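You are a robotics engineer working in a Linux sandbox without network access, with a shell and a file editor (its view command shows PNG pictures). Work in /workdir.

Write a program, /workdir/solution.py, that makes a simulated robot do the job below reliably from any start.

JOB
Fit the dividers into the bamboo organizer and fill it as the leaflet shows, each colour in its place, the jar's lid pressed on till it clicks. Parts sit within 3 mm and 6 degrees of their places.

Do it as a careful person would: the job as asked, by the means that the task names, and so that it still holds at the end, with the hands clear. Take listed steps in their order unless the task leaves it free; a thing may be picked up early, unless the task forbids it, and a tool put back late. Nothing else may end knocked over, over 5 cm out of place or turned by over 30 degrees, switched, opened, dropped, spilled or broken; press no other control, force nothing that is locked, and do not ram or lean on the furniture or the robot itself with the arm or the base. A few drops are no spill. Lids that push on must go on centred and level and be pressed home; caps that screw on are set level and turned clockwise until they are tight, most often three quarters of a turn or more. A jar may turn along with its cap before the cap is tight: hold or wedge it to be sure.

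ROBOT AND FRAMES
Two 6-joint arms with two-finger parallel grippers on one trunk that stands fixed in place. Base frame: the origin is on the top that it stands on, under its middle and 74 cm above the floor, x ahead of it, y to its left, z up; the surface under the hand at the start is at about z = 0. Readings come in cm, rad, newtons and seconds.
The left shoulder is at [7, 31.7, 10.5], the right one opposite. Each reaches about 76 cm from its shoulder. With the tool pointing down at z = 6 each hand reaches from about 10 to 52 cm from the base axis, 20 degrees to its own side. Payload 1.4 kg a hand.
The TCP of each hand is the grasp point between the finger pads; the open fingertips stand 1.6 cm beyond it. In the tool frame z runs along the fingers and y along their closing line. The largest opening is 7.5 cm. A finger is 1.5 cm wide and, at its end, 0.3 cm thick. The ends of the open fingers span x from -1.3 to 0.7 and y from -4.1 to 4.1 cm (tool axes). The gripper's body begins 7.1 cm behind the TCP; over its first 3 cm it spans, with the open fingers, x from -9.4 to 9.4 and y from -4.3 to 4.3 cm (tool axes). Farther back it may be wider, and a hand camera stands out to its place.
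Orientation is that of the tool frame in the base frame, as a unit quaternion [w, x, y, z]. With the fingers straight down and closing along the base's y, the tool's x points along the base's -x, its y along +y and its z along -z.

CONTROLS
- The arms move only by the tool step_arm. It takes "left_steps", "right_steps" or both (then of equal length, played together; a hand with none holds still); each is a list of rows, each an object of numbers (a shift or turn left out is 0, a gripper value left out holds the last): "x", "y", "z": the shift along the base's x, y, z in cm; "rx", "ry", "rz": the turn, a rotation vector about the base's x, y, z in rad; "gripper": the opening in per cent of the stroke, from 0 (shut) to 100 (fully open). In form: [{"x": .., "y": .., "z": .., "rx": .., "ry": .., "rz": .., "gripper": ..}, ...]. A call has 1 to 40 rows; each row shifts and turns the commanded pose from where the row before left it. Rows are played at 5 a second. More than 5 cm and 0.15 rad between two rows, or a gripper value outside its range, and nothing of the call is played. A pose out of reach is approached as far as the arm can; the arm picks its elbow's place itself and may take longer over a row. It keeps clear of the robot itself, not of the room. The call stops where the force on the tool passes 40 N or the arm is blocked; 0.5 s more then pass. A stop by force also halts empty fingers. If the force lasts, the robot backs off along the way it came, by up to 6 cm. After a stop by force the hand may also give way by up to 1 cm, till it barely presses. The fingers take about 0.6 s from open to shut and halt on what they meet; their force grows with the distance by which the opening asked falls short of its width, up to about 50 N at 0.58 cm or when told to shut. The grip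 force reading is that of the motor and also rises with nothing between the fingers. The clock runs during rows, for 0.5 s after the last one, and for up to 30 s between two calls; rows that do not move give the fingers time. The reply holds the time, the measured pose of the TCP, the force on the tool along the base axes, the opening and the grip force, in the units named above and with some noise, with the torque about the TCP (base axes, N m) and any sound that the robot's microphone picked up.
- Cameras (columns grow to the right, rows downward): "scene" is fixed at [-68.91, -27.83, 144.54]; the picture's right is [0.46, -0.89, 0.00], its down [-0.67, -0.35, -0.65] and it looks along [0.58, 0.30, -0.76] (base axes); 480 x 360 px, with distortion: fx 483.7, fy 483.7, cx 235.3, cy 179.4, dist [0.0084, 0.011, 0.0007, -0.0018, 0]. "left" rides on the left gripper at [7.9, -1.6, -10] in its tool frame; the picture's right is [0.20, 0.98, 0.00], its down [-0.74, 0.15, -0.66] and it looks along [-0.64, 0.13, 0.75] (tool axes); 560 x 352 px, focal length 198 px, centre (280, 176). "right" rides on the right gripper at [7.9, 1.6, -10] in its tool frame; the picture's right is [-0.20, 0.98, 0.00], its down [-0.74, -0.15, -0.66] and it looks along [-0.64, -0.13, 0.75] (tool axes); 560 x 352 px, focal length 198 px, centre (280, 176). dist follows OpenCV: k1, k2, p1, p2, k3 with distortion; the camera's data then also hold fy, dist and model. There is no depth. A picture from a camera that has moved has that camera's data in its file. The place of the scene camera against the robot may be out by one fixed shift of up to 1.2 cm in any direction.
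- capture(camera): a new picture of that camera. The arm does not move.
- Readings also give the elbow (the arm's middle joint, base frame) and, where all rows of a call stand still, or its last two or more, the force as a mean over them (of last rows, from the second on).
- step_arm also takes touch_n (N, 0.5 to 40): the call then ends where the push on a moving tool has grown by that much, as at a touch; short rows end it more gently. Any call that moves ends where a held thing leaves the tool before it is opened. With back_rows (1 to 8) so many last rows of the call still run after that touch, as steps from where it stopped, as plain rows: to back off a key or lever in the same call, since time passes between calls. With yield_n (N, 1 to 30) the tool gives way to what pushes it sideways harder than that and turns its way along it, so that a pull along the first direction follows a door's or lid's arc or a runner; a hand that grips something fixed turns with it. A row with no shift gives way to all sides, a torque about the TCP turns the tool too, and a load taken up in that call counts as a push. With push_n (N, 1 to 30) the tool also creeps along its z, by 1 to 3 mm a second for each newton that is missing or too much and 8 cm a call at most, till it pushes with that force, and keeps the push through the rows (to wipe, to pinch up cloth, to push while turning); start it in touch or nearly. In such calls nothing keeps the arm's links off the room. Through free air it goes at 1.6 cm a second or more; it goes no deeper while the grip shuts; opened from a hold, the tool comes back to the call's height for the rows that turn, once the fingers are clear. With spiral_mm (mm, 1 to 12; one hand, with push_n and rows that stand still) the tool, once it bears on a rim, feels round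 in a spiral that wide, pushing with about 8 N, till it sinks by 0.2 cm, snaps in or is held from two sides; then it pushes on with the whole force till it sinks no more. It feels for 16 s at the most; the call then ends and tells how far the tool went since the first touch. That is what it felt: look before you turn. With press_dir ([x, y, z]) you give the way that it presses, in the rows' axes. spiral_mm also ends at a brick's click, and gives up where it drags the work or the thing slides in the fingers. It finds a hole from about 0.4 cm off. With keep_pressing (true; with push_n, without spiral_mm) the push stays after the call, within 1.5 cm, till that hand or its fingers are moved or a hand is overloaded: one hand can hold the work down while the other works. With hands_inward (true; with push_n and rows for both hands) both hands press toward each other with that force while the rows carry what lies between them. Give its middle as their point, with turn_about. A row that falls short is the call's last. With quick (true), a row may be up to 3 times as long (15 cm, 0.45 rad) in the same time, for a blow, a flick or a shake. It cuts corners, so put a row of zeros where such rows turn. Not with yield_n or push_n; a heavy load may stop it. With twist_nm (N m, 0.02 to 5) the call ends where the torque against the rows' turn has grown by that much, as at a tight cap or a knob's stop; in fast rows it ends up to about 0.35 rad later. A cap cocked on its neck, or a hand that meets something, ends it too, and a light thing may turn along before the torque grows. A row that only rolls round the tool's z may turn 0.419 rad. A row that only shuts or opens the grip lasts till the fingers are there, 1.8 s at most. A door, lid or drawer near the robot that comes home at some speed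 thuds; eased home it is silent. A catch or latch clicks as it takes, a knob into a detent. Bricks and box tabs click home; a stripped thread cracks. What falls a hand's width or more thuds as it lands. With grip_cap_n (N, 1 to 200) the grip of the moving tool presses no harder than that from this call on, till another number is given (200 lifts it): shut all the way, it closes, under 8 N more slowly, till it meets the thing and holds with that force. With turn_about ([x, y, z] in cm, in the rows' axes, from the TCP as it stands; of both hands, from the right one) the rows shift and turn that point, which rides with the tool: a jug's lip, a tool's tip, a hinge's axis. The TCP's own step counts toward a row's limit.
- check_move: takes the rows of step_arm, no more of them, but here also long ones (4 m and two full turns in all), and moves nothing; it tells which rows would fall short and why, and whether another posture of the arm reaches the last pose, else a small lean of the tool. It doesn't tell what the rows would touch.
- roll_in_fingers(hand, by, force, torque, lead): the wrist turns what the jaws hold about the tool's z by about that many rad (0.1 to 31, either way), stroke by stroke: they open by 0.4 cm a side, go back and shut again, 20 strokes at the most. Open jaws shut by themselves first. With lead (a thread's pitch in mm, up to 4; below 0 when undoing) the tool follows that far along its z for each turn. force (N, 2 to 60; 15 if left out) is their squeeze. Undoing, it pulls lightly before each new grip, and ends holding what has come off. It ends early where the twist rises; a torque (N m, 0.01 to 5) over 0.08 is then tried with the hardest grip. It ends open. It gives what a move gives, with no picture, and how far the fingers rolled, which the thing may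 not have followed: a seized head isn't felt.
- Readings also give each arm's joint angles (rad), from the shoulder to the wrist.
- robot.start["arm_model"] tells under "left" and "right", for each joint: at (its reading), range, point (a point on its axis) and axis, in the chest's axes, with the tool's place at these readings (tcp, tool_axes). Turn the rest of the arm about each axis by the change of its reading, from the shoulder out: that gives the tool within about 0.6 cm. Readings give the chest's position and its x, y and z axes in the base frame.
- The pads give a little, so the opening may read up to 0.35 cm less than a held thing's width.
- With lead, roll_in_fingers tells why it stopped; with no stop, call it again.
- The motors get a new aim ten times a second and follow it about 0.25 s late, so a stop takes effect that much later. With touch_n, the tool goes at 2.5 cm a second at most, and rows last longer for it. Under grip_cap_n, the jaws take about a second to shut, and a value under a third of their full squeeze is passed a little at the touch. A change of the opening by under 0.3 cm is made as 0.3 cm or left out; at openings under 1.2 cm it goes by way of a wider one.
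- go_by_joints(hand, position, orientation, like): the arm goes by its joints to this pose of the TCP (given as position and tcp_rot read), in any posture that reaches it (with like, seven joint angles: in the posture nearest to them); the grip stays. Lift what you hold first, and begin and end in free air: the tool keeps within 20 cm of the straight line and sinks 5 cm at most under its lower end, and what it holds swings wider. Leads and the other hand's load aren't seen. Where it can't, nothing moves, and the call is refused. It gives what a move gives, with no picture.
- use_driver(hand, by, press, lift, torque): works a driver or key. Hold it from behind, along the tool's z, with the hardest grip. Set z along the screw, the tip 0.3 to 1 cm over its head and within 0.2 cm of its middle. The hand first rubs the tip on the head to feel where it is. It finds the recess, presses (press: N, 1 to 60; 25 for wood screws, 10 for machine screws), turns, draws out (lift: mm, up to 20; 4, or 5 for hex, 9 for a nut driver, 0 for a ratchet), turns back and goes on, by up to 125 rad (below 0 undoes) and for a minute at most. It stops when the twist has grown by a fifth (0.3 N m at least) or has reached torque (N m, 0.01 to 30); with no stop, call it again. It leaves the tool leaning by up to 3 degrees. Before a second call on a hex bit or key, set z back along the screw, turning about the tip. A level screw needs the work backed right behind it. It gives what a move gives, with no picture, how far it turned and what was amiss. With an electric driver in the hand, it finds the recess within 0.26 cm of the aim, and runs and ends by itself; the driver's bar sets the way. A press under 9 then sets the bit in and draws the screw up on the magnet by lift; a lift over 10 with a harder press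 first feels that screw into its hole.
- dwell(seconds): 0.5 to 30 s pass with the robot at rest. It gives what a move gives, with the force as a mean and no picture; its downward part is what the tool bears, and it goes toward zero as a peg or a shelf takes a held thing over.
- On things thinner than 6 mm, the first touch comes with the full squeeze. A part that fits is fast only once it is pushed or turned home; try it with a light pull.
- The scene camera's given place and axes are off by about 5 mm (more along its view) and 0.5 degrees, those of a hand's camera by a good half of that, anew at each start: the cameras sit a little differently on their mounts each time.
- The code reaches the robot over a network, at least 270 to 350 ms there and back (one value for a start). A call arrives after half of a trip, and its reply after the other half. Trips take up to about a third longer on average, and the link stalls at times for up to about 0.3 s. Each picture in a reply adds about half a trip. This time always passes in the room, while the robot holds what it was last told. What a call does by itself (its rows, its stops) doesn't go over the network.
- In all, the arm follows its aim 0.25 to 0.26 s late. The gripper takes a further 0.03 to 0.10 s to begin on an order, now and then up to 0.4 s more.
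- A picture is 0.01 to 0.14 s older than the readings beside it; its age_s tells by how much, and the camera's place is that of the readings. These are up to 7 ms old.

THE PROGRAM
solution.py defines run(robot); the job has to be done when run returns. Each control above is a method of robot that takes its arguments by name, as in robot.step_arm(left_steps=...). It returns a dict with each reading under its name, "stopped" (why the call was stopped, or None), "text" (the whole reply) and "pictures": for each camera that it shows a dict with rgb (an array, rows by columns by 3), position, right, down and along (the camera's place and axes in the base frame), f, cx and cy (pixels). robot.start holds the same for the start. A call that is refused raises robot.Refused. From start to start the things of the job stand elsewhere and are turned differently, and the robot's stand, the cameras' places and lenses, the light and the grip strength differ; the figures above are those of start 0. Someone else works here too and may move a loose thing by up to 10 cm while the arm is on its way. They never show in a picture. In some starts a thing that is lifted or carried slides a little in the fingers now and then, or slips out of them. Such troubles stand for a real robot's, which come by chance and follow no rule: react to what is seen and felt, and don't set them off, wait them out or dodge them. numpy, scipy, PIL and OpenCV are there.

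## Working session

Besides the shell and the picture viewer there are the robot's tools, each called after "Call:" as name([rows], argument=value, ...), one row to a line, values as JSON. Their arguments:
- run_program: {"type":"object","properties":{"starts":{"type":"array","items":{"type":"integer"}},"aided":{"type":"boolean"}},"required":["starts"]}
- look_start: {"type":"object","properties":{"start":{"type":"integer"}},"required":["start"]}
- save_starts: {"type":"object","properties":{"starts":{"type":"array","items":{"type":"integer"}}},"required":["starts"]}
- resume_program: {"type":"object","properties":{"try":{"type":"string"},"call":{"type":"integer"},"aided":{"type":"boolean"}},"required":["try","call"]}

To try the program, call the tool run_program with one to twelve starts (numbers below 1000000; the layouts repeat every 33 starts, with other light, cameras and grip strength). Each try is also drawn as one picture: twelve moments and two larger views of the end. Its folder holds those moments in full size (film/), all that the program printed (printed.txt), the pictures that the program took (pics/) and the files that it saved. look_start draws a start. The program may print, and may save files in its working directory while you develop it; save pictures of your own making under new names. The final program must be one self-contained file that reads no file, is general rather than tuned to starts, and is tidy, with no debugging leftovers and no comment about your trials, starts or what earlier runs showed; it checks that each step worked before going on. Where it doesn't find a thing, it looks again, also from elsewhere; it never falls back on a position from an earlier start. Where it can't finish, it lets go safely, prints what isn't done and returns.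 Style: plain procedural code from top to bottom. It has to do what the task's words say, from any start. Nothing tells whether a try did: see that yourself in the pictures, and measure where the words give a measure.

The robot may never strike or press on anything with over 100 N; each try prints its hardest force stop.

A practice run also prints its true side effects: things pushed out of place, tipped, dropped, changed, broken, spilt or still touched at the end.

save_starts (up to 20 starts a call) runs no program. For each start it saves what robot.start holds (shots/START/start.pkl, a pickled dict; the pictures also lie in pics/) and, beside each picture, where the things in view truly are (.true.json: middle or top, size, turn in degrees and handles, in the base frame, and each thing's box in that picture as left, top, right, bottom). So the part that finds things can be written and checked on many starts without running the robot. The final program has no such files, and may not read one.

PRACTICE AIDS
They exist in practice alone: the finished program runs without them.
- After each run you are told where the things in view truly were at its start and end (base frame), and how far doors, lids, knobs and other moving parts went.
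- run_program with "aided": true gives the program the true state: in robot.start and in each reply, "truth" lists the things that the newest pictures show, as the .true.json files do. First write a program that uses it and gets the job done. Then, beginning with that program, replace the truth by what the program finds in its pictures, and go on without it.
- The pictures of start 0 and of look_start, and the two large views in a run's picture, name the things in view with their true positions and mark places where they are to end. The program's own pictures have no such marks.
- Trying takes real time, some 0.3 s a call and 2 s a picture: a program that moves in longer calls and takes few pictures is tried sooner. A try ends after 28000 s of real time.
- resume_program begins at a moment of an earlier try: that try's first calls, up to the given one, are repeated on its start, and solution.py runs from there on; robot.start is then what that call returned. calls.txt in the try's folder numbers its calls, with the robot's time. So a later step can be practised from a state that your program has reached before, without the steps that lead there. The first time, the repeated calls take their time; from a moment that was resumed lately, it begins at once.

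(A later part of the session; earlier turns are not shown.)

```bash
cd /workdir; sed -n 900,1400p final.py
```

```text
        inside = ([7, 21] - abs(carry(inverse(places), others)[..., :2] - [7, 0])).min(-1).max(-1)
        return total * np.exp(-0.1 * inside.clip(0))

    starts = about_base(*combinations(np.arange(25, 90, 5), np.arange(-80, 41, 6) * DEG, np.arange(-1.2, 1.3, 0.3)))
    best, match = best_draw(score, np.c_[starts[:, :2, 3], yaw_of(starts) + np.pi], [4, 4, 0.2],
                            [(0.5, 2000), (0.7, 2000), (0.35, 800)])
    if match > 0.02:
        # Close views get their full weight only now, since any pale patch near the camera would outvote the sheet.
        best = best_draw(lambda draws: score(draws, 12), [best], [4, 4, 0.2], [(1, 1500), (0.5, 800), (0.15, 400)])[0]
        set_frame('leaflet', None, pose(*best[:2], 0, best[2]), EXACT)
        S.known.append('leaflet')


def find(view, name, bar=0.0):
    """Look anywhere on the table for a fit of a thing, with its riders, over the bar. Tells if there is one."""
    names = riding_with(name) if name in S.known or name != 'rack' else ['rack', *DIVIDERS]
    others = [other for other in S.known if other not in names]
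    missed = bar or name in S.lost or name not in S.known
    if name in ('stand', 'lid'):
        matches = match_tops(view, name) if missed else []
    else:
        blobs, free = blobs_of(view, names, others if missed else S.known)
        corners = corners_of(names)[48 if name in LIPSTICKS else 0:]
        matches = [match_blob(view, blob, free, corners) for blob in blobs]
        matches = [match for match in matches if match[1] > 0.65]
    core = SHAPES[name].middle + SHAPES[name].half * np.vstack([np.eye(3), -np.eye(3)]) * 0.6
    matches = [(place, score) for place, score in matches if norm(place[:2, 3] - ARM_BASE) < 90 and
               clearance(place[None], np.c_[core, np.zeros(6)], others + ROBOT_PARTS, 0)[0] > 0]
    frame = S.frames[name]
    before = frame.parent, frame.local, S.covariance.copy()
    places = [place for place, _ in sorted(matches, key=lambda match: -match[1])[:3]]
    if name == 'rack' and name not in S.known:
        places += [place @ pose(yaw=np.pi) for place in places]
    elif name in ('organizer', 'rack') and name in S.known:
        places = [place @ pose(yaw=np.pi * ((inverse(place) @ frame.local)[0, 0] < 0)) for place in places]
    fits = []
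    for place in places:
        set_frame(name, None, place, EXACT)
        loosen_on_table(name, 0.8, 0.1)
        result = fit(view, names)
        boxy = name in ('stand', 'rack') or name == 'organizer' and name in S.known
        if agrees(result, 0.75) and result.quality > bar and (
                not boxy or result.creases > 0.6 and result.length > 8 * SHAPES[name].half.sum()):
            fits.append((result, place))
    if not fits:
        frame.parent, frame.local, S.covariance = before
        return False
    result, place = max(fits, key=lambda pair: pair[0].quality)
    set_frame(name, None, place, EXACT)
    loosen_on_table(name, 20, 1)
    update(name, 'camera', 0.1 * result.information, result.twist)
    S.known += [other for other in names if other not in S.known]
    S.lost.discard(name)
    return True


def turn_organizer_right(views, margin=1.0):
    """Tell the organizer's ends apart by which way round its grooves fit the pictures. Tells if it was wrong."""
    frame, found = S.frames['organizer'], []
    for _ in range(2):
        found.append(0)
        for view in views:
            recall(view)
            result = fit(view, ['organizer'])
            found[-1] += result.creases * result.length if result else 0
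        frame.local = frame.local @ pose(yaw=np.pi)
    wrong = found[1] > margin * found[0]
    if wrong:
        set_frame('organizer', None, frame.local @ pose(yaw=np.pi), [0.2, 0.2, 0.005, 5e-4, 5e-4, 0.01])
    return wrong


def turn_lid_right(view):
    """Tell from close by which side up the lid lies. On its hollow side the rim is brighter than the inside."""
    place, angles = place_of('lid'), np.arange(36) * 10 * DEG
    rings = np.array([2.42, 2.05])[:, None, None] * np.c_[np.cos(angles), np.sin(angles), 0 * angles]
    pixels = project(view, carry(relative('lid', 'camera'), rings + [0, 0, 1.4 * (place[2, 2] > 0)]))
    rim, inside = sample(view.features, pixels)[..., 2]
    close = norm(relative('lid', 'camera')[:3, 3]) < 23 and sample(view.clear, pixels).mean() > 0.9
    if close and place[2, 2] * np.sign(np.median(rim - inside) - 0.18) > 0.95:
        set_frame('lid', None, place @ pose(z=1.4, roll=np.pi), np.repeat([0.2, 0.01], 3))


def agrees(result, share=0.6):
    return result is not None and result.length >= 40 and result.trust > share


def allow_for_moving(name):
    """Allow for a thing having slid in the fingers, in its slot or on the table."""
    if name == S.held:
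        loosen(name, [0.4, 0.02, 0.4, 0.004, 0.07, 0.004], relative('hand', name) @ PADS)
    elif name in DIVIDERS and S.frames[name].parent:
        loosen(name, [0.5, 0.07, 0.5, 0.08 if S.frames[name].parent == 'rack' else 0.01, 0.06, 0.005])
    else:
        loosen_on_table(name, 0.7, 0.08)


def colour_cover(view, name, twist):
    """How many more pixels show a thing's own colour than not, where it would lie after this twist."""
    frame, local = S.frames[name], S.frames[name].local
    frame.local = local @ from_twist(twist)
    outline = np.zeros(view.clear.shape, np.uint8)
    paint_outline(outline, project(view, carry(relative(name, 'camera'), SHAPES[name].corners)), 1)
    rows, columns = 2 * np.array(np.nonzero((outline * view.clear)[::2, ::2]))
    colours = cast(rays_through(view, np.c_[columns, rows]), [name])[1]
    frame.local, likely = local, view.likely[:, rows, columns]
    votes = 2 * likely[colours, np.arange(len(rows))] / (likely.sum(0) + 0.3) - 1
    return 4 * votes[colours > BLACK].sum()


def fit_if_moved(view, name, result):
    """A clearly better fit that allows for a thing having moved, or else the given one."""
    frame = S.frames[name]
    local, covariance = frame.local, S.covariance
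    best, bar = (result, local, covariance), max(result.score + 2.4 if result else 0, 2.5)
    cover = colour_cover(view, name, EXACT) if name == S.held and name not in DIVIDERS else None
    for swing in np.arange(-48, 49, 8) * DEG if name == S.held and not agrees(result, 0.7) else [0]:
        frame.local, S.covariance = PADS @ pose(pitch=swing) @ inverse(PADS) @ local, covariance.copy()
        allow_for_moving(name)
        wider = fit(view, riding_with(name))
        if agrees(wider, 0.65) and wider.score > bar and (
                cover is None or colour_cover(view, name, wider.twist) >= cover):
            if wider.surprise > 12 and name != S.held:
                loosen_on_table(name, 5, 0.5)
            best, bar = (wider, frame.local, S.covariance), wider.score
    result, frame.local, S.covariance = best
    return result


def follow(view, name):
    """Update a thing from the picture. If its place is seen to be empty, it counts as lost."""
    result = fit(view, riding_with(name))
    if name == S.held or agrees(result, -1) and (result.share < 0.75 or result.surprise > 20):
        result = fit_if_moved(view, name, result)
    # A box that has slid along its walls still fits in part.
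    doubtful = name in ('organizer', 'rack') and result and result.length > 150 and result.quality < 1.5
    if doubtful and find(view, name, result.quality + 0.15):
        result = fit(view, riding_with(name))
    if agrees(result):
        update(name, 'camera', result.information, result.twist)
        view.seen.add(name)
        S.lost.discard(name)
    elif result and result.share < 0.4 and result.length > 70:
        S.lost.add(name)


def observe(view, closely=(), sought=LOOSE_THINGS):
    """Take in a picture: the camera's pose, the things that show, and those that moved."""
    recall(view)
    view.seen = set()
    resting = [name for name in S.known if name not in {*S.lost, *riding_with('hand'), 'leaflet'}]
    result = fit(view, resting) if resting else None
    if agrees(result, 0.7) and result.surprise < 70:
        update(resting[0], 'camera', 0.1 * result.information, result.twist)
    for name in S.known:
        if S.frames[name].parent in (None, 'hand') and name != 'leaflet' or name in closely:
            follow(view, name)
    if 'lid' in view.seen.intersection(closely) and S.frames['lid'].parent is None:
        turn_lid_right(view)
    for name in sought:
        may_have_moved = name in POLISHES + LIPSTICKS + ['jar'] and S.frames[name].parent is None
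        missed = name not in S.known or name in S.lost and name != S.held
        if name not in S.fallen and (missed or may_have_moved and name not in view.seen) and find(view, name):
            follow(view, name)


def fit_fingers(view):
    """Learn from the outline of the empty fingers how the camera sits on the hand."""
    view.clear = clear_of_hand(view, [])
    result = fit(view, FINGERS)
    if agrees(result, 0.7):
        update(FINGERS[0], 'camera', 0.3 * result.information, result.twist)


# ---------------------------------------------------------------- clearance and free ways

FAR = 2.0
HAND_BALLS = np.array([(x, y, z, 2.4) for x in (-7, -1.6) for y in (-2.6, 2.6) for z in (-9.3, -13)] +
                      [(-4.3, 0, -10, 3), (4, -1, -11, 2), (8.7, -1.7, -11, 2.1),
                       (-4.4, 0, -17, 5), (-4.4, 0, -23, 5), (-8.6, -2.9, -6.8, 1.5), (-8.6, 2.9, -6.8, 1.5)])


def skin_of(name, frame):
    """Points on a thing and on what rides with it, as balls without radius in this frame."""
    points = np.vstack([carry(relative(part, frame), SHAPES[part].skin) for part in riding_with(name)])
    return np.c_[points, np.zeros(len(points))]


def hand_balls(opening):
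    """Balls that cover the hand at this opening, in the tool's frame."""
    points = np.vstack([np.vstack([SHAPES[finger].corners, SHAPES[finger].skin]) + [0, side * opening / 2, 0]
                        for finger, side in zip(FINGERS, (-1, 1))])
    return np.vstack([HAND_BALLS, np.c_[points, np.zeros(len(points))]])


def moving_balls():
    """Balls that cover the hand as it is now, and what it holds."""
    return np.vstack([hand_balls(S.opening), skin_of(S.held, 'hand')]) if S.held else hand_balls(S.opening)


def obstacles(leaving_out=None):
    left_out = riding_with(leaving_out) if leaving_out else []
    return [name for name in S.known + ROBOT_PARTS if name not in left_out]


def clearance(tools, balls, names, caution=1.5):
    """The least gap between balls that ride with each pose and the table or these things."""
    if len(tools) * len(balls) > 300000:
        return np.hstack([clearance(some, balls, names, caution) for some in np.array_split(tools, 2)])
    points = carry(tools, balls[:, :3])
    radii = np.broadcast_to(balls[:, 3], points.shape[:-1])
    gaps = np.minimum(points[..., 2] - radii, FAR)
    low, high = (points - radii[..., None]).min(1), (points + radii[..., None]).max(1)
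    for name in names:
        model, T = SHAPES[name], place_of(name)
        margin = caution if name == 'leaflet' else 0
        middle, half = carry(T, model.middle)[0], abs(T[:3, :3]) @ model.half + FAR + margin
        close = np.flatnonzero(((low < middle + half) & (high > middle - half)).all(-1))
        local = (points[close] - T[:3, 3]) @ T[:3, :3]
        outside = norm(np.maximum(abs(local - model.middle) - model.half, 0))
        rows, columns = np.nonzero(outside - radii[close] < FAR + margin)
        heights = local[rows, columns] @ model.planes[..., :3].transpose(0, 2, 1) + model.planes[:, None, :, 3]
        gap = np.maximum(heights.max(-1).min(0), np.where(outside > 0, outside, -np.inf)[rows, columns])
        at = close[rows], columns
        gaps[at] = np.minimum(gaps[at], gap - radii[at] - margin)
    return gaps.min(1)


def joints_reaching(tools):
    """Joint readings that bring the true tool to these poses, and their room to the limits."""
    joints = joints_for(inverse(place_of('base')) @ tools @ inverse(S.frames['hand'].local))
    return joints - S.joint_error, np.minimum(room_of(joints), room_of(joints - S.joint_error))


def true_tools(joints):
    return place_of('base') @ links_of(joints + S.joint_error)[-1] @ S.frames['hand'].local


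def strain(tools):
    """A cost for poses near the limits of the arm. It is infinite beyond them."""
    room = joints_reaching(tools)[1]
    return np.where(room > 0.05, 6 * np.exp(-room.clip(0) / 0.08), np.inf)


def crowding(tools, costs, balls, names):
    """The costs with a share added for small gaps. Each cost has its poses in the last axis."""
    costs, usable = costs.copy(), np.isfinite(costs)
    if usable.any():
        gaps = clearance(tools[usable].reshape(-1, 4, 4), balls, names).reshape(usable.sum(), -1).min(1)
        costs[usable] += np.where(gaps > 0.12, 6 * np.exp(-gaps.clip(0) / 0.3), np.inf)
    return costs


def shortest_way(states, weights, free):
    """The shortest free way over the states from the first to the second one, or None."""
    gaps = norm((states[:, None] - states) * weights)
    by_way_of = np.full(gaps.shape, np.inf)
    by_way_of[0, 0], ways = 0, {}
    for _ in range(2500):
        a, b = np.unravel_index((by_way_of + 1.3 * gaps[1]).argmin(), gaps.shape)
        cost, by_way_of[a, b] = by_way_of[a, b], np.inf
        if not np.isfinite(cost):
            break
        if a == b or free(np.linspace(states[a], states[b], int(gaps[a, b] / 1.2) + 2)):
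            ways[b] = ways.get(a, []) + [states[b]]
            if b == 1:
                return np.array(ways[b])
            by_way_of[b] = cost + gaps[b] + 2
            by_way_of[:, list(ways)] = np.inf
    return None


def way_to(goal, detour):
    """Joint readings on a free way for the hand, and what it holds, to this pose, or None.

    Near its ends the way may be as tight as they are. A detour gets away from the robot sooner,
    but may pass closer to things, lean the held part farther and leave it less room to slide down.
    """
    target, room = joints_reaching(goal)
    if room < 0.01:
        raise NoWay('a pose is out of reach')
    ends = np.array([place_of('hand'), goal])
    # A rule keeps some balls from some things, by a gap that grows away from the ends up to a limit.
    rules = [(moving_balls(), obstacles(S.held), *((0.25, 1.1) if detour else (0.3, 1.5))),
             (moving_balls(), ['body zone'], 0.25 if detour else 0.08, 1.5)]
    if S.held and not detour:
        rules.append((skin_of(S.held, 'hand') - 1.5 * np.r_[ends[0, 2, :3], 0], obstacles(S.held), 0.3, 0.7))
    end_gaps = [clearance(ends, balls, names) for balls, names, _, _ in rules]
    upright = relative(S.held, 'hand')[:3, 2] if S.held else np.zeros(3)
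    lowest = (ends[:, 2, :3] @ upright).min() - (0.15 if detour else 0.02)

    def clear(tools):
        fine, distances = tools[:, 2, :3] @ upright > lowest, np.array([apart(end, tools) for end in ends])
        for (balls, names, growth, most), gaps in zip(rules, end_gaps):
            needed = (gaps[:, None] - 0.1 + growth * distances).min(0)
            fine &= clearance(tools, balls, names) > np.minimum(needed, most)
        return fine

    states = np.array([S.joints, target])
    if clear(true_tools(np.linspace(*states, int(apart(*ends) / 1.2) + 3))).all() and not detour:
        return states
    blend = S.random.uniform(-0.6, 1.6, (900, 1)).clip(0, 1)
    joints = S.joints + blend * (target - S.joints)
    up, out, aside, swing = S.random.uniform([0, -9, -0.12, -0.1], [11, 3, 0.12, 0.45], (900, 4)).T
    tools, radial = true_tools(joints), pose(yaw=-joints[:, 0])
    places = tools[:, :3, 3] + (radial @ pose(out, 30 * aside, up))[:, :3, 3]
    tools = radial @ pose(pitch=-swing) @ inverse(radial) @ tools
    tools[:, :3, 3] = places
    steps = np.array([1.5, 3, 5])[:, None]
    tools = np.vstack([*ends @ pose(z=-steps), *raised(ends, steps), tools])
    joints, room = joints_reaching(tools)
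    reached = room > np.where(np.arange(len(tools)) < 12, 0.01, 0.08)
    joints, tools = joints[reached], tools[reached]
    states = np.vstack([states, joints[clear(tools)][:200]])
    return shortest_way(states, [35, 30, 22, 20, 18, 12], lambda line: clear(true_tools(line)).all())


# ---------------------------------------------------------------- moves

STROKE = 7.5


def row_of(step):
    return dict(zip(('x', 'y', 'z', 'rx', 'ry', 'rz'), step.tolist()))


def play(aims):
    """Lead the commanded pose through these readings."""
    rows = []
    for step in map(difference, [S.aim, *aims], aims):
        count = int(max(norm(step[:3]) / 4.5, norm(step[3:]) / 0.14)) + 1
        rows += [row_of(step / count)] * count
    S.aim = aims[-1]
    for first in range(0, len(rows), 40):
        send(rows[first:first + 40])


def send(rows, **options):
    note_reply(S.robot.step_arm(left_steps=rows, **options))
    short = 'out of reach' in S.reply['text']
    if S.reply['stopped'] or short:
        S.aim = S.reading
    if S.reply['stopped'] or short and 'x' in rows[0]:
        raise Trouble(f"the arm stopped: {S.reply['stopped'] or 'out of reach'}")
    if S.held and not still_holds():
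        raise Trouble(f'the {S.held} slipped out')


def still_holds():
    return S.opening > 0.32 * S.width


def eased(count):
    """Shares of a way that starts and ends gently."""
    return (1 - np.cos(np.linspace(0, np.pi, int(count) + 2)[1:])) / 2


def reading_for(tool):
    joints, room = joints_reaching(tool)
    if np.min(room) < -0.01:
        raise NoWay('a pose is out of reach')
    return links_of(joints)[-1]


def robot_allows(aims, first):
    """Ask the robot if it keeps clear of itself at these readings, from the first one that counts."""
    rows = [row_of(step) for step in map(difference, [S.aim, *aims], aims)]
    text = S.robot.check_move(left_steps=rows)['text']
    return 'would meet' not in text or int(re.findall(r'\d+', text.split('(')[0])[-1]) <= first


def clear_of_body(tools):
    """Tell if the robot allows these tool poses, and the lowest of them with a little to spare."""
    lowest = tools[tools[:, 2, 3].argmin()]
    towards = [0.6 * unit(centre - lowest[:2, 3]) for centre in (ARM_BASE, np.zeros(2))]
    joints = joints_reaching(np.array([*tools, *[pose(*shift, -0.35) @ lowest for shift in towards]]))[0]
    return robot_allows(links_of(np.vstack([np.linspace(joints_for(S.aim), joints[0], 9)[1:], joints[1:]]))[-1], 7)


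def slide(goal, pace=1.0):
    """Move the tool straight to a pose, by about the pace in cm a row."""
    aim = reading_for(goal)
    step = difference(S.aim, aim)
    play([shifted(S.aim, share * step) for share in eased(apart(S.aim, aim) / pace)])


def travel(goal):
    """Move the tool to a pose, on a way that keeps clear of everything."""
    for detour in (False, False, True, True, True):
        way = way_to(goal, detour)
        if way is None:
            continue
        way[0] = joints_for(S.aim)
        aims = []
        for a, b in zip(way, way[1:]):
            count = max(abs(b - a) @ [45, 35, 25, 20, 18, 8] / 3.5, abs(b - a).max() / 0.07)
            aims += [links_of(a + share * (b - a))[-1] for share in eased((1.5 if S.held else 1) * count + 1)]
        if robot_allows(aims[::-1 - len(aims) // 40][::-1], 1):
            break
    else:
        raise NoWay('there is no free way')
    play(aims)
    if norm(difference(S.reading, S.aim)[:3]) > 0.7 and norm(S.reply['left_contact_force']) > 12:
        raise Trouble('the hand is blocked')
    S.aim = shifted(S.aim, 0.3 * difference(S.aim, S.reading))


def nudge(step):
    """Move the commanded pose on by a small shift and turn."""
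    play([shifted(S.aim, share * step) for share in eased(norm(step * [1, 1, 1, 12, 12, 12]) / 0.8)])


def settle(goal, tolerance):
    """Correct the tool's pose by the readings until it is within the tolerance."""
    for _ in range(4):
        step = difference(S.reading, reading_for(goal))
        if norm(step * [1, 1, 0.6, 4, 4, 6]) < tolerance:
            return
        nudge(step)


def set_opening(opening):
    send([{'gripper': float(np.clip(100 * opening / STROKE, 0, 100))}], grip_cap_n=200)


def take_picture():
    return S.robot.capture(camera='left')['pictures']['left']


def look(*closely):
    """Take a picture and learn from it. Its view has the names of the things that were seen."""
    if S.held:
        loosen(S.held, [0.03, 0.005, 0.03, 0.001, 0.01, 0.001], relative('hand', S.held))
    view = make_view(take_picture())
    observe(view, closely)
    return view


def around(radius, azimuth, height, tilt):
    """A tool pose given around the arm's base."""
    x, y = ARM_BASE + radius * np.array([np.cos(azimuth), np.sin(azimuth)])
    return tool_pose(x, y, height, azimuth, tilt)


def look_at(point, heading, *closely, tilt=12 * DEG):
    """Go to where the camera sees this point, about along the heading, and look."""
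    headings, tilts, heights = combinations(heading + np.arange(-120, 121, 15) * DEG,
                                            np.arange(0, 49, 8) * DEG, [11, 13, 15, 17])
    tools = tool_pose(0, 0, heights, headings, tilts)
    eyes, rays = (tools @ S.mount)[:, :3, 3], tools[:, :3, :3] @ [-0.33, 0.05, 0.94]
    tools[:, :2, 3] += point[:2] - (eyes + rays * (point[2] - eyes[:, 2:]) / rays[:, 2:])[:, :2]
    costs = strain(tools) + 3 * abs(headings - heading) + 4 * abs(tilts - tilt) + 0.3 * abs(heights - 13)
    costs[clearance(tools, moving_balls(), obstacles(S.held) + ['body zone']) < 1.5] = np.inf
    if not np.isfinite(costs.min()):
        raise NoWay('a place cannot be looked at')
    travel(tools[costs.argmin()])
    return look(*closely)


# ---------------------------------------------------------------- grips

BACK, FAR_BACK = pose(z=-3.6), pose(z=-7.0)
TILTS = np.array([-12, 0, 8, 16, 24, 32, 40]) * DEG
INWARD_TILTS = np.array([-36, -24]) * DEG


def grip_at(x, y, z, heading, tilt, roll=0.0):
    """The tool's pose with the middle of its pads at this point."""
    return tool_pose(x, y, z, heading, tilt) @ pose(roll=roll) @ inverse(PADS)


def part(name, home, place, entry, width, depth):
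    """Where a part belongs, how high it has to be to go in, and how it can be gripped.

    The grips are given in its frame. Those in one row differ by turns that leave it the same.
    """
    half = SHAPES[name].half
    if name in DIVIDERS:
        spots, turns, headings, tilts = 0.6 * np.arange(-int(half[0]), int(half[0]) + 1), [0], [0, np.pi], TILTS
    elif name == 'stand':
        spots, turns, headings, tilts = [-1.7, 0, 1.7], [0, np.pi], [0], TILTS
    else:
        spots, turns, headings, tilts = [0], np.arange(24) * 15 * DEG, [0], np.r_[INWARD_TILTS, TILTS]
    x, heading, tilt = combinations(spots, headings, tilts)
    grips = grip_at(x, 0, 2 * half[2] - depth + 0.72 * np.cos(tilt) + 0.6 * abs(np.sin(tilt)), heading, tilt)
    return SimpleNamespace(home=home, place=place, entry=entry, width=width, turns=pose(yaw=turns),
                           grips=pose(yaw=turns) @ grips[:, None],
                           costs=0.9 * abs(x) + np.square((tilt - 12 * DEG) / (20 * DEG)))


PARTS = {name: part(name, *data) for name, data in {
    'first long divider': ('organizer', pose(0, -3.0, FLOOR), 4.1, 0.4, 1.7),
    'second long divider': ('organizer', pose(0, 1.4, FLOOR), 4.1, 0.4, 1.7),
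    'first cross divider': ('organizer', pose(-5.8, 0, FLOOR, np.pi / 2), 4.1, 0.4, 1.7),
    'second cross divider': ('organizer', pose(-1.4, 0, FLOOR, np.pi / 2), 4.1, 0.4, 1.7),
    'short divider': ('organizer', pose(4.4, 2.4, FLOOR, np.pi / 2), 4.1, 0.4, 1.7),
    'red polish': ('organizer', pose(-8.0, -5.2, FLOOR), 4.1, 1.7, 2.8),
    'teal polish': ('organizer', pose(-3.6, -5.2, FLOOR), 4.1, 1.7, 2.8),
    'yellow polish': ('organizer', pose(-8.0, -0.8, FLOOR), 4.1, 1.7, 2.8),
    'blue polish': ('organizer', pose(-3.6, -0.8, FLOOR), 4.1, 1.7, 2.8),
    'stand': ('organizer', pose(4.4, -5.2, FLOOR), 4.1, 3.6, 1.0),
```

```bash
cd /workdir; sed -n 1400,1960p final.py
```

```text
    'stand': ('organizer', pose(4.4, -5.2, FLOOR), 4.1, 3.6, 1.0),
    'pink lipstick': ('stand', pose(-HOLE_PITCH, 0, HOLE_FLOOR), 2.6, 1.98, 2.6),
    'orange lipstick': ('stand', pose(0, 0, HOLE_FLOOR), 2.6, 1.98, 2.6),
    'purple lipstick': ('stand', pose(HOLE_PITCH, 0, HOLE_FLOOR), 2.6, 1.98, 2.6),
    'jar': ('organizer', pose(7.3, 4.4, FLOOR), 4.1, 5.0, 2.4),
    'lid': ('jar', pose(0, 0, 6.2), 0.8, 5.2, 1.05),
}.items()}


def seat_of(name):
    return place_of(PARTS[name].home) @ PARTS[name].place


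def wide_for(width):
    return min(width + 1.8, STROKE)


def narrow_for(width):
    return width + 1.2


def loose_for(width):
    return max(width + 0.8, 1.3)


def effort(tools, rise):
    """The strain of reaching these poses and of those that much higher."""
    return np.maximum(strain(tools), strain(raised(tools, rise)))


def ways_to_and_from(tools, rise):
    """The poses on the way to these tool poses from behind, and on the way up from them."""
    return np.stack([tools @ BACK, tools @ pose(z=-1.5), tools, raised(tools, rise / 2), raised(tools, rise)], -3)


def cost_of_grips(tools, rise, opening, names):
    costs = np.maximum(effort(tools, rise), strain(tools @ BACK))
    return crowding(ways_to_and_from(tools, rise), costs, hand_balls(opening), names)


def cost_of_taking(name, grips, opening):
    tools = place_of(name) @ grips
    costs = cost_of_grips(tools, lift_for(name), opening, obstacles())
    usable = np.isfinite(costs)
    if usable.any():
        costs[usable] += 2 * (FAR - clearance(raised(tools[usable], -0.3), hand_balls(opening), ['body zone']))
    return costs


def cost_of_usual_grips(name):
    return cost_of_taking(name, PARTS[name].grips, wide_for(PARTS[name].width)) + PARTS[name].costs[:, None]


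def cost_of_repeating(tools):
    return sum(5 * (apart(tool, tools) < 2.5) for tool in S.tried)


def cheapest_grip(name, grips, costs):
    """The row and column of the cheapest grip on a part that the robot allows. Grips tried before cost more."""
    tools = place_of(name) @ grips
    costs = costs + cost_of_repeating(tools)
    for _ in range(30):
        if not np.isfinite(costs.min()):
            break
        best = np.unravel_index(costs.argmin(), costs.shape)
        if clear_of_body(ways_to_and_from(tools[best], lift_for(name))):
            S.tried.append(tools[best])
            return best
        costs[apart(tools[best], tools) < 3.5] = np.inf
    raise NoGrip(f'there is no grip for the {name}')


def choose_grip(name):
    """The grip that suits both where the part is and where it belongs."""
    item = PARTS[name]
    to_put = cost_of_grips(seat_of(name) @ item.grips, item.entry + 1.2, loose_for(item.width), obstacles(name))
    return item.grips[cheapest_grip(name, item.grips, cost_of_usual_grips(name) + to_put.min(1)[:, None])]


def lowest_point(name):
    return carry(place_of(name), SHAPES[name].corners)[:, 2].min()


def over_organizer(name):
    middle = carry(relative(name, 'organizer'), SHAPES[name].middle)[0]
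    return (abs(middle) < SHAPES['organizer'].half)[:2].all()


def lift_for(name):
    """How far a part is lifted straight up: out of the rack, a cell or a hole."""
    clear = RIM + (2.3 if name in LIPSTICKS else 1.0)
    return max(2.2, clear - lowest_point(name) if over_organizer(name) else 0)


def reach_for(name, grip, opening, rise):
    """Bring the open fingers round a thing, guided by the camera."""
    set_opening(opening)
    far = place_of(name) @ grip @ FAR_BACK
    if np.isfinite(strain(far)) and clearance(far[None], hand_balls(S.opening), obstacles())[0] > 1:
        travel(far)
        look(name)
        if name in S.lost:
            raise Trouble(f'the {name} is not where it was')
    expected = place_of(name) @ grip
    travel(expected @ BACK)
    for _ in range(2):
        if name not in look(name).seen or apart(expected, place_of(name) @ grip) > 3:
            raise Trouble(f'the {name} is not where it was')
        settle(place_of(name) @ grip @ BACK, 0.15)
    ways = ways_to_and_from(place_of(name) @ grip, rise)
    if joints_reaching(ways)[1].min() < 0.01 or clearance(ways, hand_balls(S.opening), obstacles()).min() < 0:
        raise Trouble(f'the grip on the {name} does not suit any more')
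    slide(place_of(name) @ grip, 0.7)
    look(name)
    settle(place_of(name) @ grip, 0.12)


def close_on(name, width, force, narrowest=0.0):
    """Close the fingers on a thing of this width. If they miss it, draw them back."""
    opening = S.opening
    send([{'gripper': 100 * narrowest / STROKE}] + [{}] * 4, grip_cap_n=force)
    if not width - 0.9 < S.opening < width + 0.5 or S.opening < 0.08:
        set_opening(opening)
        slide(place_of('hand') @ BACK)
        raise Trouble(f'the fingers missed the {name}')
    S.held, S.width = name, width


def grasp(name, grip, lift, width=None):
    """Close the fingers on a part and lift it. For an odd grip, which has its own width, they open less."""
    reach_for(name, grip, narrow_for(width) if width else wide_for(PARTS[name].width), lift)
    close_on(name, width or PARTS[name].width, 200 if name in DIVIDERS else 30)
    S.taken_from, S.grip = place_of(name), grip
    # The pads centre and square the part. It keeps only its offset in their plane.
    offset = to_twist(relative(name, 'hand') @ grip) * [1, 0, 1, 0, 1, 0]
    set_frame(name, 'hand', from_twist(offset) @ inverse(grip), EXACT)
    loosen(name, [0.12, 0.01, 0.08, 0.004, 0.02, 0.003], relative('hand', name))
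    slide(raised(place_of('hand'), lift), 0.5)
    look()


def let_go():
    """Open the fingers a little and draw them back from what they held."""
    name, S.held = S.held, None
    attach(name, None)
    send([{'gripper': 100 * loose_for(S.width) / STROKE}] + [{}] * 2)
    slide(place_of('hand') @ BACK, 0.6)


# ---------------------------------------------------------------- putting parts in

# A divider's stance is the depth of its leading end under the rim, that of its other end, and its shift forward.
# Its way into the grooves lists stances, each with the rows that lead to it and the sideways sweeps of the two ends.
LONG_WAY_IN = [((0.7, -0.8, -0.6), 4, (0, 0)),
               ((0.75, -0.6, 0.1), 3, (0, 0)),
               ((0.8, -0.5, 0.55), 24, (0.55, 0.55)),
               ((0.8, 0.2, 0.5), 5, (0, 0)),
               ((0.9, 0.6, 0.45), 20, (0, 0.55))]
CROSS_WAY_IN = [((0.6, -0.8, -0.15), 4, (0, 0)),
                ((0.65, -0.6, 0.25), 3, (0, 0)),
                ((0.8, 0.45, 0.45), 10, (0, 0.15))]
# Offsets from the seat at which a part is tried, one after the other.
TRIAL_OFFSETS = pose([0, -0.1, 0.1, 0.2, -0.2], [0, 0.1, -0.12, 0.2, -0.2])


def tool_over_seat(name, offset):
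    """The tool's pose that holds the part at this offset from its seat."""
    return seat_of(name) @ offset @ S.turn @ relative('hand', name)


def off_seat(name):
    """The part's shift and turn away from its seat, along the seat's axes."""
    offsets = inverse(seat_of(name)) @ place_of(name) @ inverse(PARTS[name].turns)
    offset = to_twist(offsets[np.trace(offsets, axis1=1, axis2=2).argmax()])
    return offset * [1, 1, 1, 1, 1, len(PARTS[name].turns) <= 2]


def turn_on_seat(name):
    return pose(yaw=yaw_of(inverse(seat_of(name)) @ place_of(name)))


def forward(name):
    """Which way along its x a divider's leading end lies."""
    return -1 if name in LONG_DIVIDERS else 1


def hovering(name):
    return np.array([-0.35, -1.75, -0.6 if name in LONG_DIVIDERS else -0.19])


def slanted(name, stances):
    """A divider's offsets from its seat in these stances."""
    leading, other, shift = stances.T
    return pose(forward(name) * shift, 0, PARTS[name].entry - (leading + other) / 2,
                pitch=forward(name) * (leading - other) / (2 * SHAPES[name].half[0]))


def stance_of(name):
    along, _, height, _, pitch, _ = off_seat(name)
    depth, slant = PARTS[name].entry - height, forward(name) * pitch * SHAPES[name].half[0]
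    return np.array([depth + slant, depth - slant, forward(name) * along])


def wiggle(rows, size):
    """Offsets that sweep to and fro: lengthwise, crosswise and about the upright axis."""
    phase = S.random.uniform(0, 100) + np.arange(rows)
    size = size * np.minimum(1, np.arange(rows)[::-1] / 2)
    return pose(size * np.sin(0.8 * phase), size * np.sin(1.13 * phase), 0, 0.08 * size * np.sin(0.61 * phase))


def choose_turn(name):
    """Choose which way round the held part goes in. A divider that has swung too far is levelled first."""
    item = PARTS[name]
    tools = seat_of(name) @ item.turns @ relative('hand', name)
    costs = cost_of_grips(tools, item.entry + 1.2, loose_for(item.width), obstacles(name))
    if costs.min() > 8 and name in DIVIDERS and norm(difference(S.grip, relative('hand', name))[3:]) > 4 * DEG:
        level(name)
        tools = seat_of(name) @ item.turns @ relative('hand', name)
        costs = cost_of_grips(tools, item.entry + 1.2, loose_for(item.width), obstacles(name))
    if not np.isfinite(costs.min()):
        gaps = clearance(tools, hand_balls(S.opening), obstacles(name))
        costs = np.where(gaps > -0.15, effort(tools, item.entry + 1.2) - 10 * gaps, np.inf)
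    if not np.isfinite(costs.min()):
        raise NoWay(f'the {name} cannot be put in as it is held')
    S.turn = item.turns[(costs + 0.02 * apart(place_of('hand'), tools)).argmin()]


def line_up(name, offset):
    """Bring the held part to just over its way in, guided by the camera."""
    item = PARTS[name]
    start = offset @ (slanted(name, hovering(name)) if name in DIVIDERS else pose(z=item.entry + 0.3))
    for height, tolerance in ((0.3, 0.2), (0, 0.1), (0, 0.07)):
        look(item.home)
        goal = tool_over_seat(name, raised(start, height))
        if S.lost & {name, item.home, 'organizer'} or apart(place_of('hand'), goal) > 4:
            raise Trouble(f'the {name} or its place has moved')
        settle(goal, tolerance)


def take_stance(name, offset, stance, rows, sweeps=(0, 0)):
    """Lead a divider to a stance, while its two ends sweep sideways, at first against the offset."""
    shares, side = np.arange(1, rows + 1) / rows, -1 if offset[1, 3] > 0 else 1
    leading, other = np.outer(sweeps, side * np.sin(2 * np.pi * round(rows / 10) * shares))
    offsets = (offset @ slanted(name, S.stance + shares[:, None] * (stance - S.stance)) @
               pose(y=(leading + other) / 2, yaw=forward(name) * (leading - other) / (2 * SHAPES[name].half[0])))
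    play(list(pose(*S.trail) @ reading_for(tool_over_seat(name, offsets))))
    S.stance = np.array(stance)


def start_in_grooves(name, offset):
    """Lower one end of a divider into its groove, push it home and let the other follow. Tells if it did.

    If an end catches, the next try starts that much farther from it.
    """
    S.stance, S.trail = hovering(name), difference(S.reading, S.aim)[:3]
    for depth in (0.2, 0.33, 0.46):
        take_stance(name, offset, hovering(name) + [depth, depth, 0], 1)
        S.trail[:2] = difference(S.reading, S.aim)[:2]
    for stance, rows, sweeps in LONG_WAY_IN if name in LONG_DIVIDERS else CROSS_WAY_IN:
        take_stance(name, offset, stance, rows, sweeps)
    if stance_of(name)[:2].sum() < 0.5 and push() > 3:
        S.lead = max(S.lead - 0.14, -0.35)
        return False
    take_stance(name, offset, (1.3, 1.35, 0.4), 8, (0, 0.3))
    # The organizer slides along with the divider, and an end that catches turns it in the fingers.
    loosen_on_table('organizer', 0.25, 0.015)
    loosen(name, [0.05, 0.005, 0.05, 0.001, 0.07, 0.001], relative('hand', name) @ PADS)
    look('organizer')
    leading, other, _ = stance_of(name)
    if min(leading, other) < 0.36:
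        S.lead = np.clip(S.lead + (0.08 if leading > other else -0.14), -0.35, 0.25)
        return False
    in_grooves = PARTS[name].place @ pose(0.05 * forward(name), 0, off_seat(name)[2])
    hold_to(name, 'organizer', in_grooves, [0.1, 0.1, 9, 9, 9, 0.01])
    return True


def push():
    return S.reply['left_contact_force'][2]


def lower(name, offset, bottom):
    """Lower the part with a light push, wiggling it where it catches. Tells if it got down."""
    aim = height = lowest = off_seat(name)[2]
    stalls, free = 0, np.clip(push(), -1, 1)
    while stalls < 5:
        tight = stalls > 0 or name in CROSS_DIVIDERS and 1.7 < height < 2.9
        before, aim = aim, max(aim - (0.3 if tight else 0.55), height - (0.45 if stalls % 2 else 0.75), bottom - 0.3)
        rows, size = (10, 0.1 + 0.07 * stalls) if tight else (3, 0)
        offsets = offset @ pose(z=np.linspace(before, aim, rows + 1)[1:]) @ wiggle(rows, size)
        play(list(reading_for(tool_over_seat(name, offsets))))
        height = off_seat(name)[2]
        if height < bottom + (0.25 if push() - free > 4 else 0.15):
            return True
        stalls = stalls + 1 if push() - free > 4 or height > lowest - 0.12 else 0
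        lowest = min(lowest, height)
    return False


def press_down(limit, way):
    """Lower the held part by this way, or until it snaps or pushes back this hard. Tells if it snapped."""
    free, lowest = np.clip(push(), -1, 1), S.reading[2, 3] - way
    for _ in range(int(way / 0.14) + 8):
        play([raised(S.aim, -0.07), raised(S.aim, -0.14)])
        snapped = 'snap' in S.reply['text'] or 'click' in S.reply['text']
        if snapped or push() - free > limit or S.reading[2, 3] < lowest:
            break
    if push() - free > 6:
        play([raised(S.aim, S.reading[2, 3] + 0.1 - S.aim[2, 3])])
    return snapped


def way_to_middle(name):
    """The level shift that takes a part to the middle of its place in the organizer."""
    item = PARTS[name]
    place = item.place if item.home == 'organizer' else PARTS[item.home].place @ item.place
    return (place_of('organizer') @ place - place_of(name))[:2, 3]


def move_to_middle(name, beyond):
    """Move the held part, and what it sits in, to the middle of its place and this far beyond."""
    for _ in range(6):
        step = way_to_middle(name) + beyond
        if norm(step) < 0.05:
            return
        nudge(np.r_[step, 0, 0, 0, 0])


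def ease_off():
    """Raise the hand a little for as long as what it holds bears on something."""
    for _ in range(5):
        if push() > 2.5:
            play([raised(S.aim, 0.12)] * 2)


def touch_down(name, beyond=0.0):
    """Bring the held part, which hangs over its seat, down to it. The lid is pressed on."""
    home = PARTS[name].home
    look(home)
    settle(tool_over_seat(name, pose(z=0.9 if name == 'lid' else 0.15)), 0.09)
    if name == 'lid':
        S.snapped = press_down(34, off_seat(name)[2] + 0.3)
        loosen_on_table('jar', 0.2, 0.01)
        allow_for_moving('lid')
    ease_off()
    look(home)
    if name == 'lid' and S.snapped:
        hold_to('lid', 'jar', PARTS['lid'].place, [0.03, 0.03, 9, 9, 9, 9])
    move_to_middle(name, beyond)


def leave_in_place(name):
    item = PARTS[name]
    let_go()
    set_frame(name, item.home, item.place, np.repeat([0.2, 0.02], 3))
    loosen_on_table('organizer', 0.1, 0.01)
    if item.home != 'organizer':
        loosen_on_table(item.home, 0.2, 0.02)
    S.fallen.discard(name)


def goes_in(name, offset):
    """Try the held part at this offset from its seat. If it catches, lift it out again."""
    item = PARTS[name]
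    if name in DIVIDERS:
        offset = pose(forward(name) * S.lead, offset[1, 3])
    line_up(name, offset)
    if name in DIVIDERS:
        inside = start_in_grooves(name, offset) and lower(name, np.eye(4), 0)
    else:
        inside = lower(name, offset, 1.1 if name == 'lid' else 0.7)
    if not inside:
        slide(raised(place_of('hand'), item.entry + 1.3 - off_seat(name)[2]), 0.4)
        allow_for_moving(name)
        loosen_on_table('organizer', 0.2, 0.02)
    return inside


def put_in(name):
    """Put the held part onto its seat and let go of it."""
    S.lead = 0
    for count, offset in enumerate(TRIAL_OFFSETS):
        if name in S.lost or count and (count % 3 == 0 or name not in look().seen):
            # The part's outline shows better over the place where it was taken.
            with suppress(NoWay):
                travel(raised(S.taken_from, 3.5) @ relative('hand', name))
                allow_for_moving(name)
                look()
        choose_turn(name)
        travel(tool_over_seat(name, pose(z=PARTS[name].entry + 1.2)))
        if goes_in(name, offset):
            break
    else:
        put_aside(name)
        raise Trouble(f'the {name} does not go in')
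    if name not in DIVIDERS:
        touch_down(name)
    leave_in_place(name)


def centre(name, extra):
    """Grip a part in its cell and slide it to the middle, and this share farther. A closed jar is held by its lid."""
    item = handle = PARTS[name]
    grips, beyond = item.grips, extra * way_to_middle(name)
    if 'lid' in riding_with(name)[1:]:
        handle = PARTS['lid']
        grips = handle.place @ handle.grips
    costs = cost_of_grips(place_of(name) @ grips, 0.4, narrow_for(handle.width), obstacles()) + handle.costs[:, None]
    grasp(name, grips[cheapest_grip(name, grips, costs)], 0.15, handle.width)
    S.turn = turn_on_seat(name)
    if name == 'stand':
        S.turn = item.turns[apart(S.turn, item.turns).argmin()]
    touch_down(name, beyond)
    leave_in_place(name)


# ---------------------------------------------------------------- sliding the organizer and the rack

def about_base(radius, azimuth, turn):
    """Poses on the table around the arm's base. At turn 0 their x points at the base."""
    return pose(*ARM_BASE, yaw=azimuth) @ pose(radius, yaw=np.pi + turn)


def polar(T):
    """The radius, azimuth and turn that about_base takes for this pose."""
    out = T[:2, 3] - ARM_BASE
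    azimuth = np.arctan2(out[1], out[0])
    return norm(out), azimuth, wrap(yaw_of(T) - azimuth - np.pi)


def outline_of(name):
    """Two rings of points along the outline of a thing and what rides with it, a little over the table."""
    corners = corners_of(riding_with(name))[:, :2]
    hull = corners[ConvexHull(corners).vertices]
    points = np.vstack([np.linspace(a, b, int(norm(b - a) / 1.5) + 1, endpoint=False)
                        for a, b in zip(hull, np.roll(hull, 1, 0))])
    points = np.vstack([points, 0.8 * points])
    return np.c_[points, np.full(len(points), 1.35)]


def room_on_table(name, places, names):
    """The gap that a thing keeps to these others at each pose, or -1 where the table may end."""
    balls = np.pad(outline_of(name), ((0, 0), (0, 1)))
    gaps = np.full(len(places), -1.0)
    supported = inland(places[:, :3, 3]) > -1
    gaps[supported] = clearance(places[supported], balls, names, 1.0)
    return gaps


def known_table():
    """The edges of the part of the table that is known, since things stand on it."""
    feet = [carry(place_of(name), SHAPES[name].corners) for name in S.known + ['trunk', 'arm base']]
    return ConvexHull(np.vstack(feet)[:, :2]).equations


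def inland(points):
    """How far points lie inside the known part of the table."""
    return -(points[..., :2] @ S.table[:, :2].T + S.table[:, 2]).max(-1)


def wall_grips():
    """Grips on the organizer's four walls, with their costs."""
    side, along, turn, tilt = combinations(range(4), [-0.7, -0.35, 0, 0.35, 0.7], [0, np.pi], TILTS[1::2])
    out, half = np.where(side % 2, 10.5, 7.7), np.where(side % 2, 7.2, 10)
    grips = pose(yaw=side * np.pi / 2) @ grip_at(along * half, out, RIM - 1.4, turn, tilt)
    return grips, 3 * abs(along) + 2 * tilt


def clamp_grips():
    """Grips that clamp two neighbouring dividers, and with them the rack, with their costs."""
    left = riding_with('rack')[1:]
    pairs = np.array([(SLOTS[a] + 1.7, min(SHAPES[a].half[0], SHAPES[b].half[0]))
                      for a in left for b in left if 3 < SLOTS[b] - SLOTS[a] < 4]).reshape(-1, 2)
    pair, along, turn, tilt, roll = combinations(np.arange(len(pairs)), [-0.8, -0.4, 0, 0.4, 0.8, 0.95], [0, np.pi],
                                                 np.array([10, 25, 36, 44, 50, 56]) * DEG, [-0.15, 0, 0.15])
    x, y = along * pairs[pair, 1] * np.cos(turn - np.pi), pairs[pair, 0]
    costs = 0.3 * np.hypot(x, y) + 3 * tilt + 40 * abs(roll) + 4 * (along > 0.9)
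    return grip_at(x, y, 3.2 + 0.7 * tilt, turn, tilt, roll), costs


def effort_for(name, places, rise, costs, names=()):
    """The least cost of gripping a part at each of these places, if its grips cost this much."""
    usable = np.flatnonzero(np.isfinite(costs))
    usable = usable[::1 + len(usable) // 50]
    tools = places[:, None, None] @ PARTS[name].grips[usable, ::1 if name == 'stand' else 3]
    efforts = effort(tools, rise)
    if names:
        efforts = crowding(tools[..., None, :, :], efforts, HAND_BALLS + [0, 0, 0, 0.4], names)
    return (efforts.min(2) + costs[usable]).min(1, initial=25)


def cost_of_filling(places):
    """How badly each pose of the organizer suits the arm for filling it."""
    radius, azimuth, turn = polar(place_of('rack'))
    rack, total = about_base(min(radius, 56), azimuth, np.pi * (abs(turn) > 2)), 0
    for name in DIVIDERS[::2] + ['stand', 'red polish', 'jar']:
        costs = PARTS[name].costs
        if name in DIVIDERS:
            costs = costs + effort(rack @ S.frames[name].local @ PARTS[name].grips[:, 0], 2.5)
        total += 6 * effort_for(name, places @ PARTS[name].place, 5.5, costs)
    return total


def cost_of_emptying(places):
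    """How badly each pose of the rack suits the arm for taking out the dividers."""
    costs = []
    for name in riding_with('rack')[1:]:
        # The hand can only take a divider from the end of the rack that faces the arm.
        facing = PARTS[name].grips[:, 0, 0, 0] * (np.cos(polar(place_of('rack'))[2]) + 0.4) > 0
        costs.append(effort_for(name, places @ S.frames[name].local, 2.5,
                                np.where(facing, PARTS[name].costs, np.inf)))
    return 20 * (np.max(costs, 0) - 1.6).clip(0)


def outside_organizer(places, points):
    """How far each set of points stays outside the organizer at each of its poses."""
    local = carry(inverse(places), points.reshape(-1, 3))[..., :2]
    return (abs(local) - SHAPES['organizer'].half[:2]).max(-1).reshape(len(places), len(points), -1).min(-1)


def cost_to_rack(places):
    """What it costs to serve the rack with the organizer at each of these poses."""
    rack = place_of('rack')
    radius, aside, turn = combinations([46, 50, 53, 56, 59], np.arange(-16, 17, 4) * DEG, [-0.35, 0, 0.35])
    goals = about_base(radius, polar(rack)[1] + aside, turn)
    others = [name for name in obstacles('rack') if name not in riding_with('organizer')]
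    goals = np.array([rack, *goals[room_on_table('rack', goals, others) > 0.6]])
    costs = cost_of_emptying(goals) + apart(rack, goals) + 8 * (np.arange(len(goals)) > 0)
    overlap = (1.2 - outside_organizer(places, carry(goals, outline_of('rack')[::3]))).clip(0)
    total = (costs + 15 * overlap).min(1)
    grips, grip_costs = clamp_grips()
    grip_costs = grip_costs + cost_of_grips(rack @ grips, 0.3, wide_for(3.7), others)
    if costs[0] > 30 and np.isfinite(grip_costs).any():
        # The hand camera has to pass beside the organizer while the rack is drawn in.
        cameras = carry(rack @ grips[np.isfinite(grip_costs)], HAND_BALLS[10:11, :3])
        lanes = cameras + np.linspace(0, 9, 4)[:, None] * unit(np.r_[ARM_BASE - rack[:2, 3], 0])
        overlap = (3.2 - outside_organizer(places, lanes)).clip(0) * (cameras[:, 0, 2] < RIM + 3)
        total += (grip_costs[np.isfinite(grip_costs)] + 15 * overlap).min(1)
    return total


def way_on_table(name, cost_by_turn, cost_by_place=None):
    """Poses along a free way on which a thing slides to where it costs least, and the gain.

    The first cost is the same all round the arm's base, and the second may depend on the place.
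    """
    radius, azimuth, turn = polar(place_of(name))
    steps = np.array([np.arange(-18, 9), np.arange(-26, 27), np.arange(-20, 21)], object)
    size = [len(step) for step in steps]
    cells = np.array(combinations(*steps)).T
    states = [radius, azimuth, turn] + cells * [1.25, 1.25 / max(radius, 45), 0.1]
    places, start = about_base(*states.T), np.flatnonzero(~cells.any(1))[0]
    gaps = room_on_table(name, places, obstacles(name))
    free = (gaps > min(0.25, gaps[start] - 0.2)) & (states[:, 0] > 24) & (gaps != -1)
    free[start] = True
    weights = 1 + 12 * np.exp(-gaps / 0.3)
    ends, lengths = [], []
    for move in np.array(combinations(*[[-1, 0, 1]] * 3)).T[:13]:
        a = np.flatnonzero(free & ((cells + move >= cells[0]) & (cells + move <= cells[-1])).all(1))
        b = a + move @ [size[1] * size[2], size[2], 1]
        ends.append(np.array([a, b])[:, free[b]])
```

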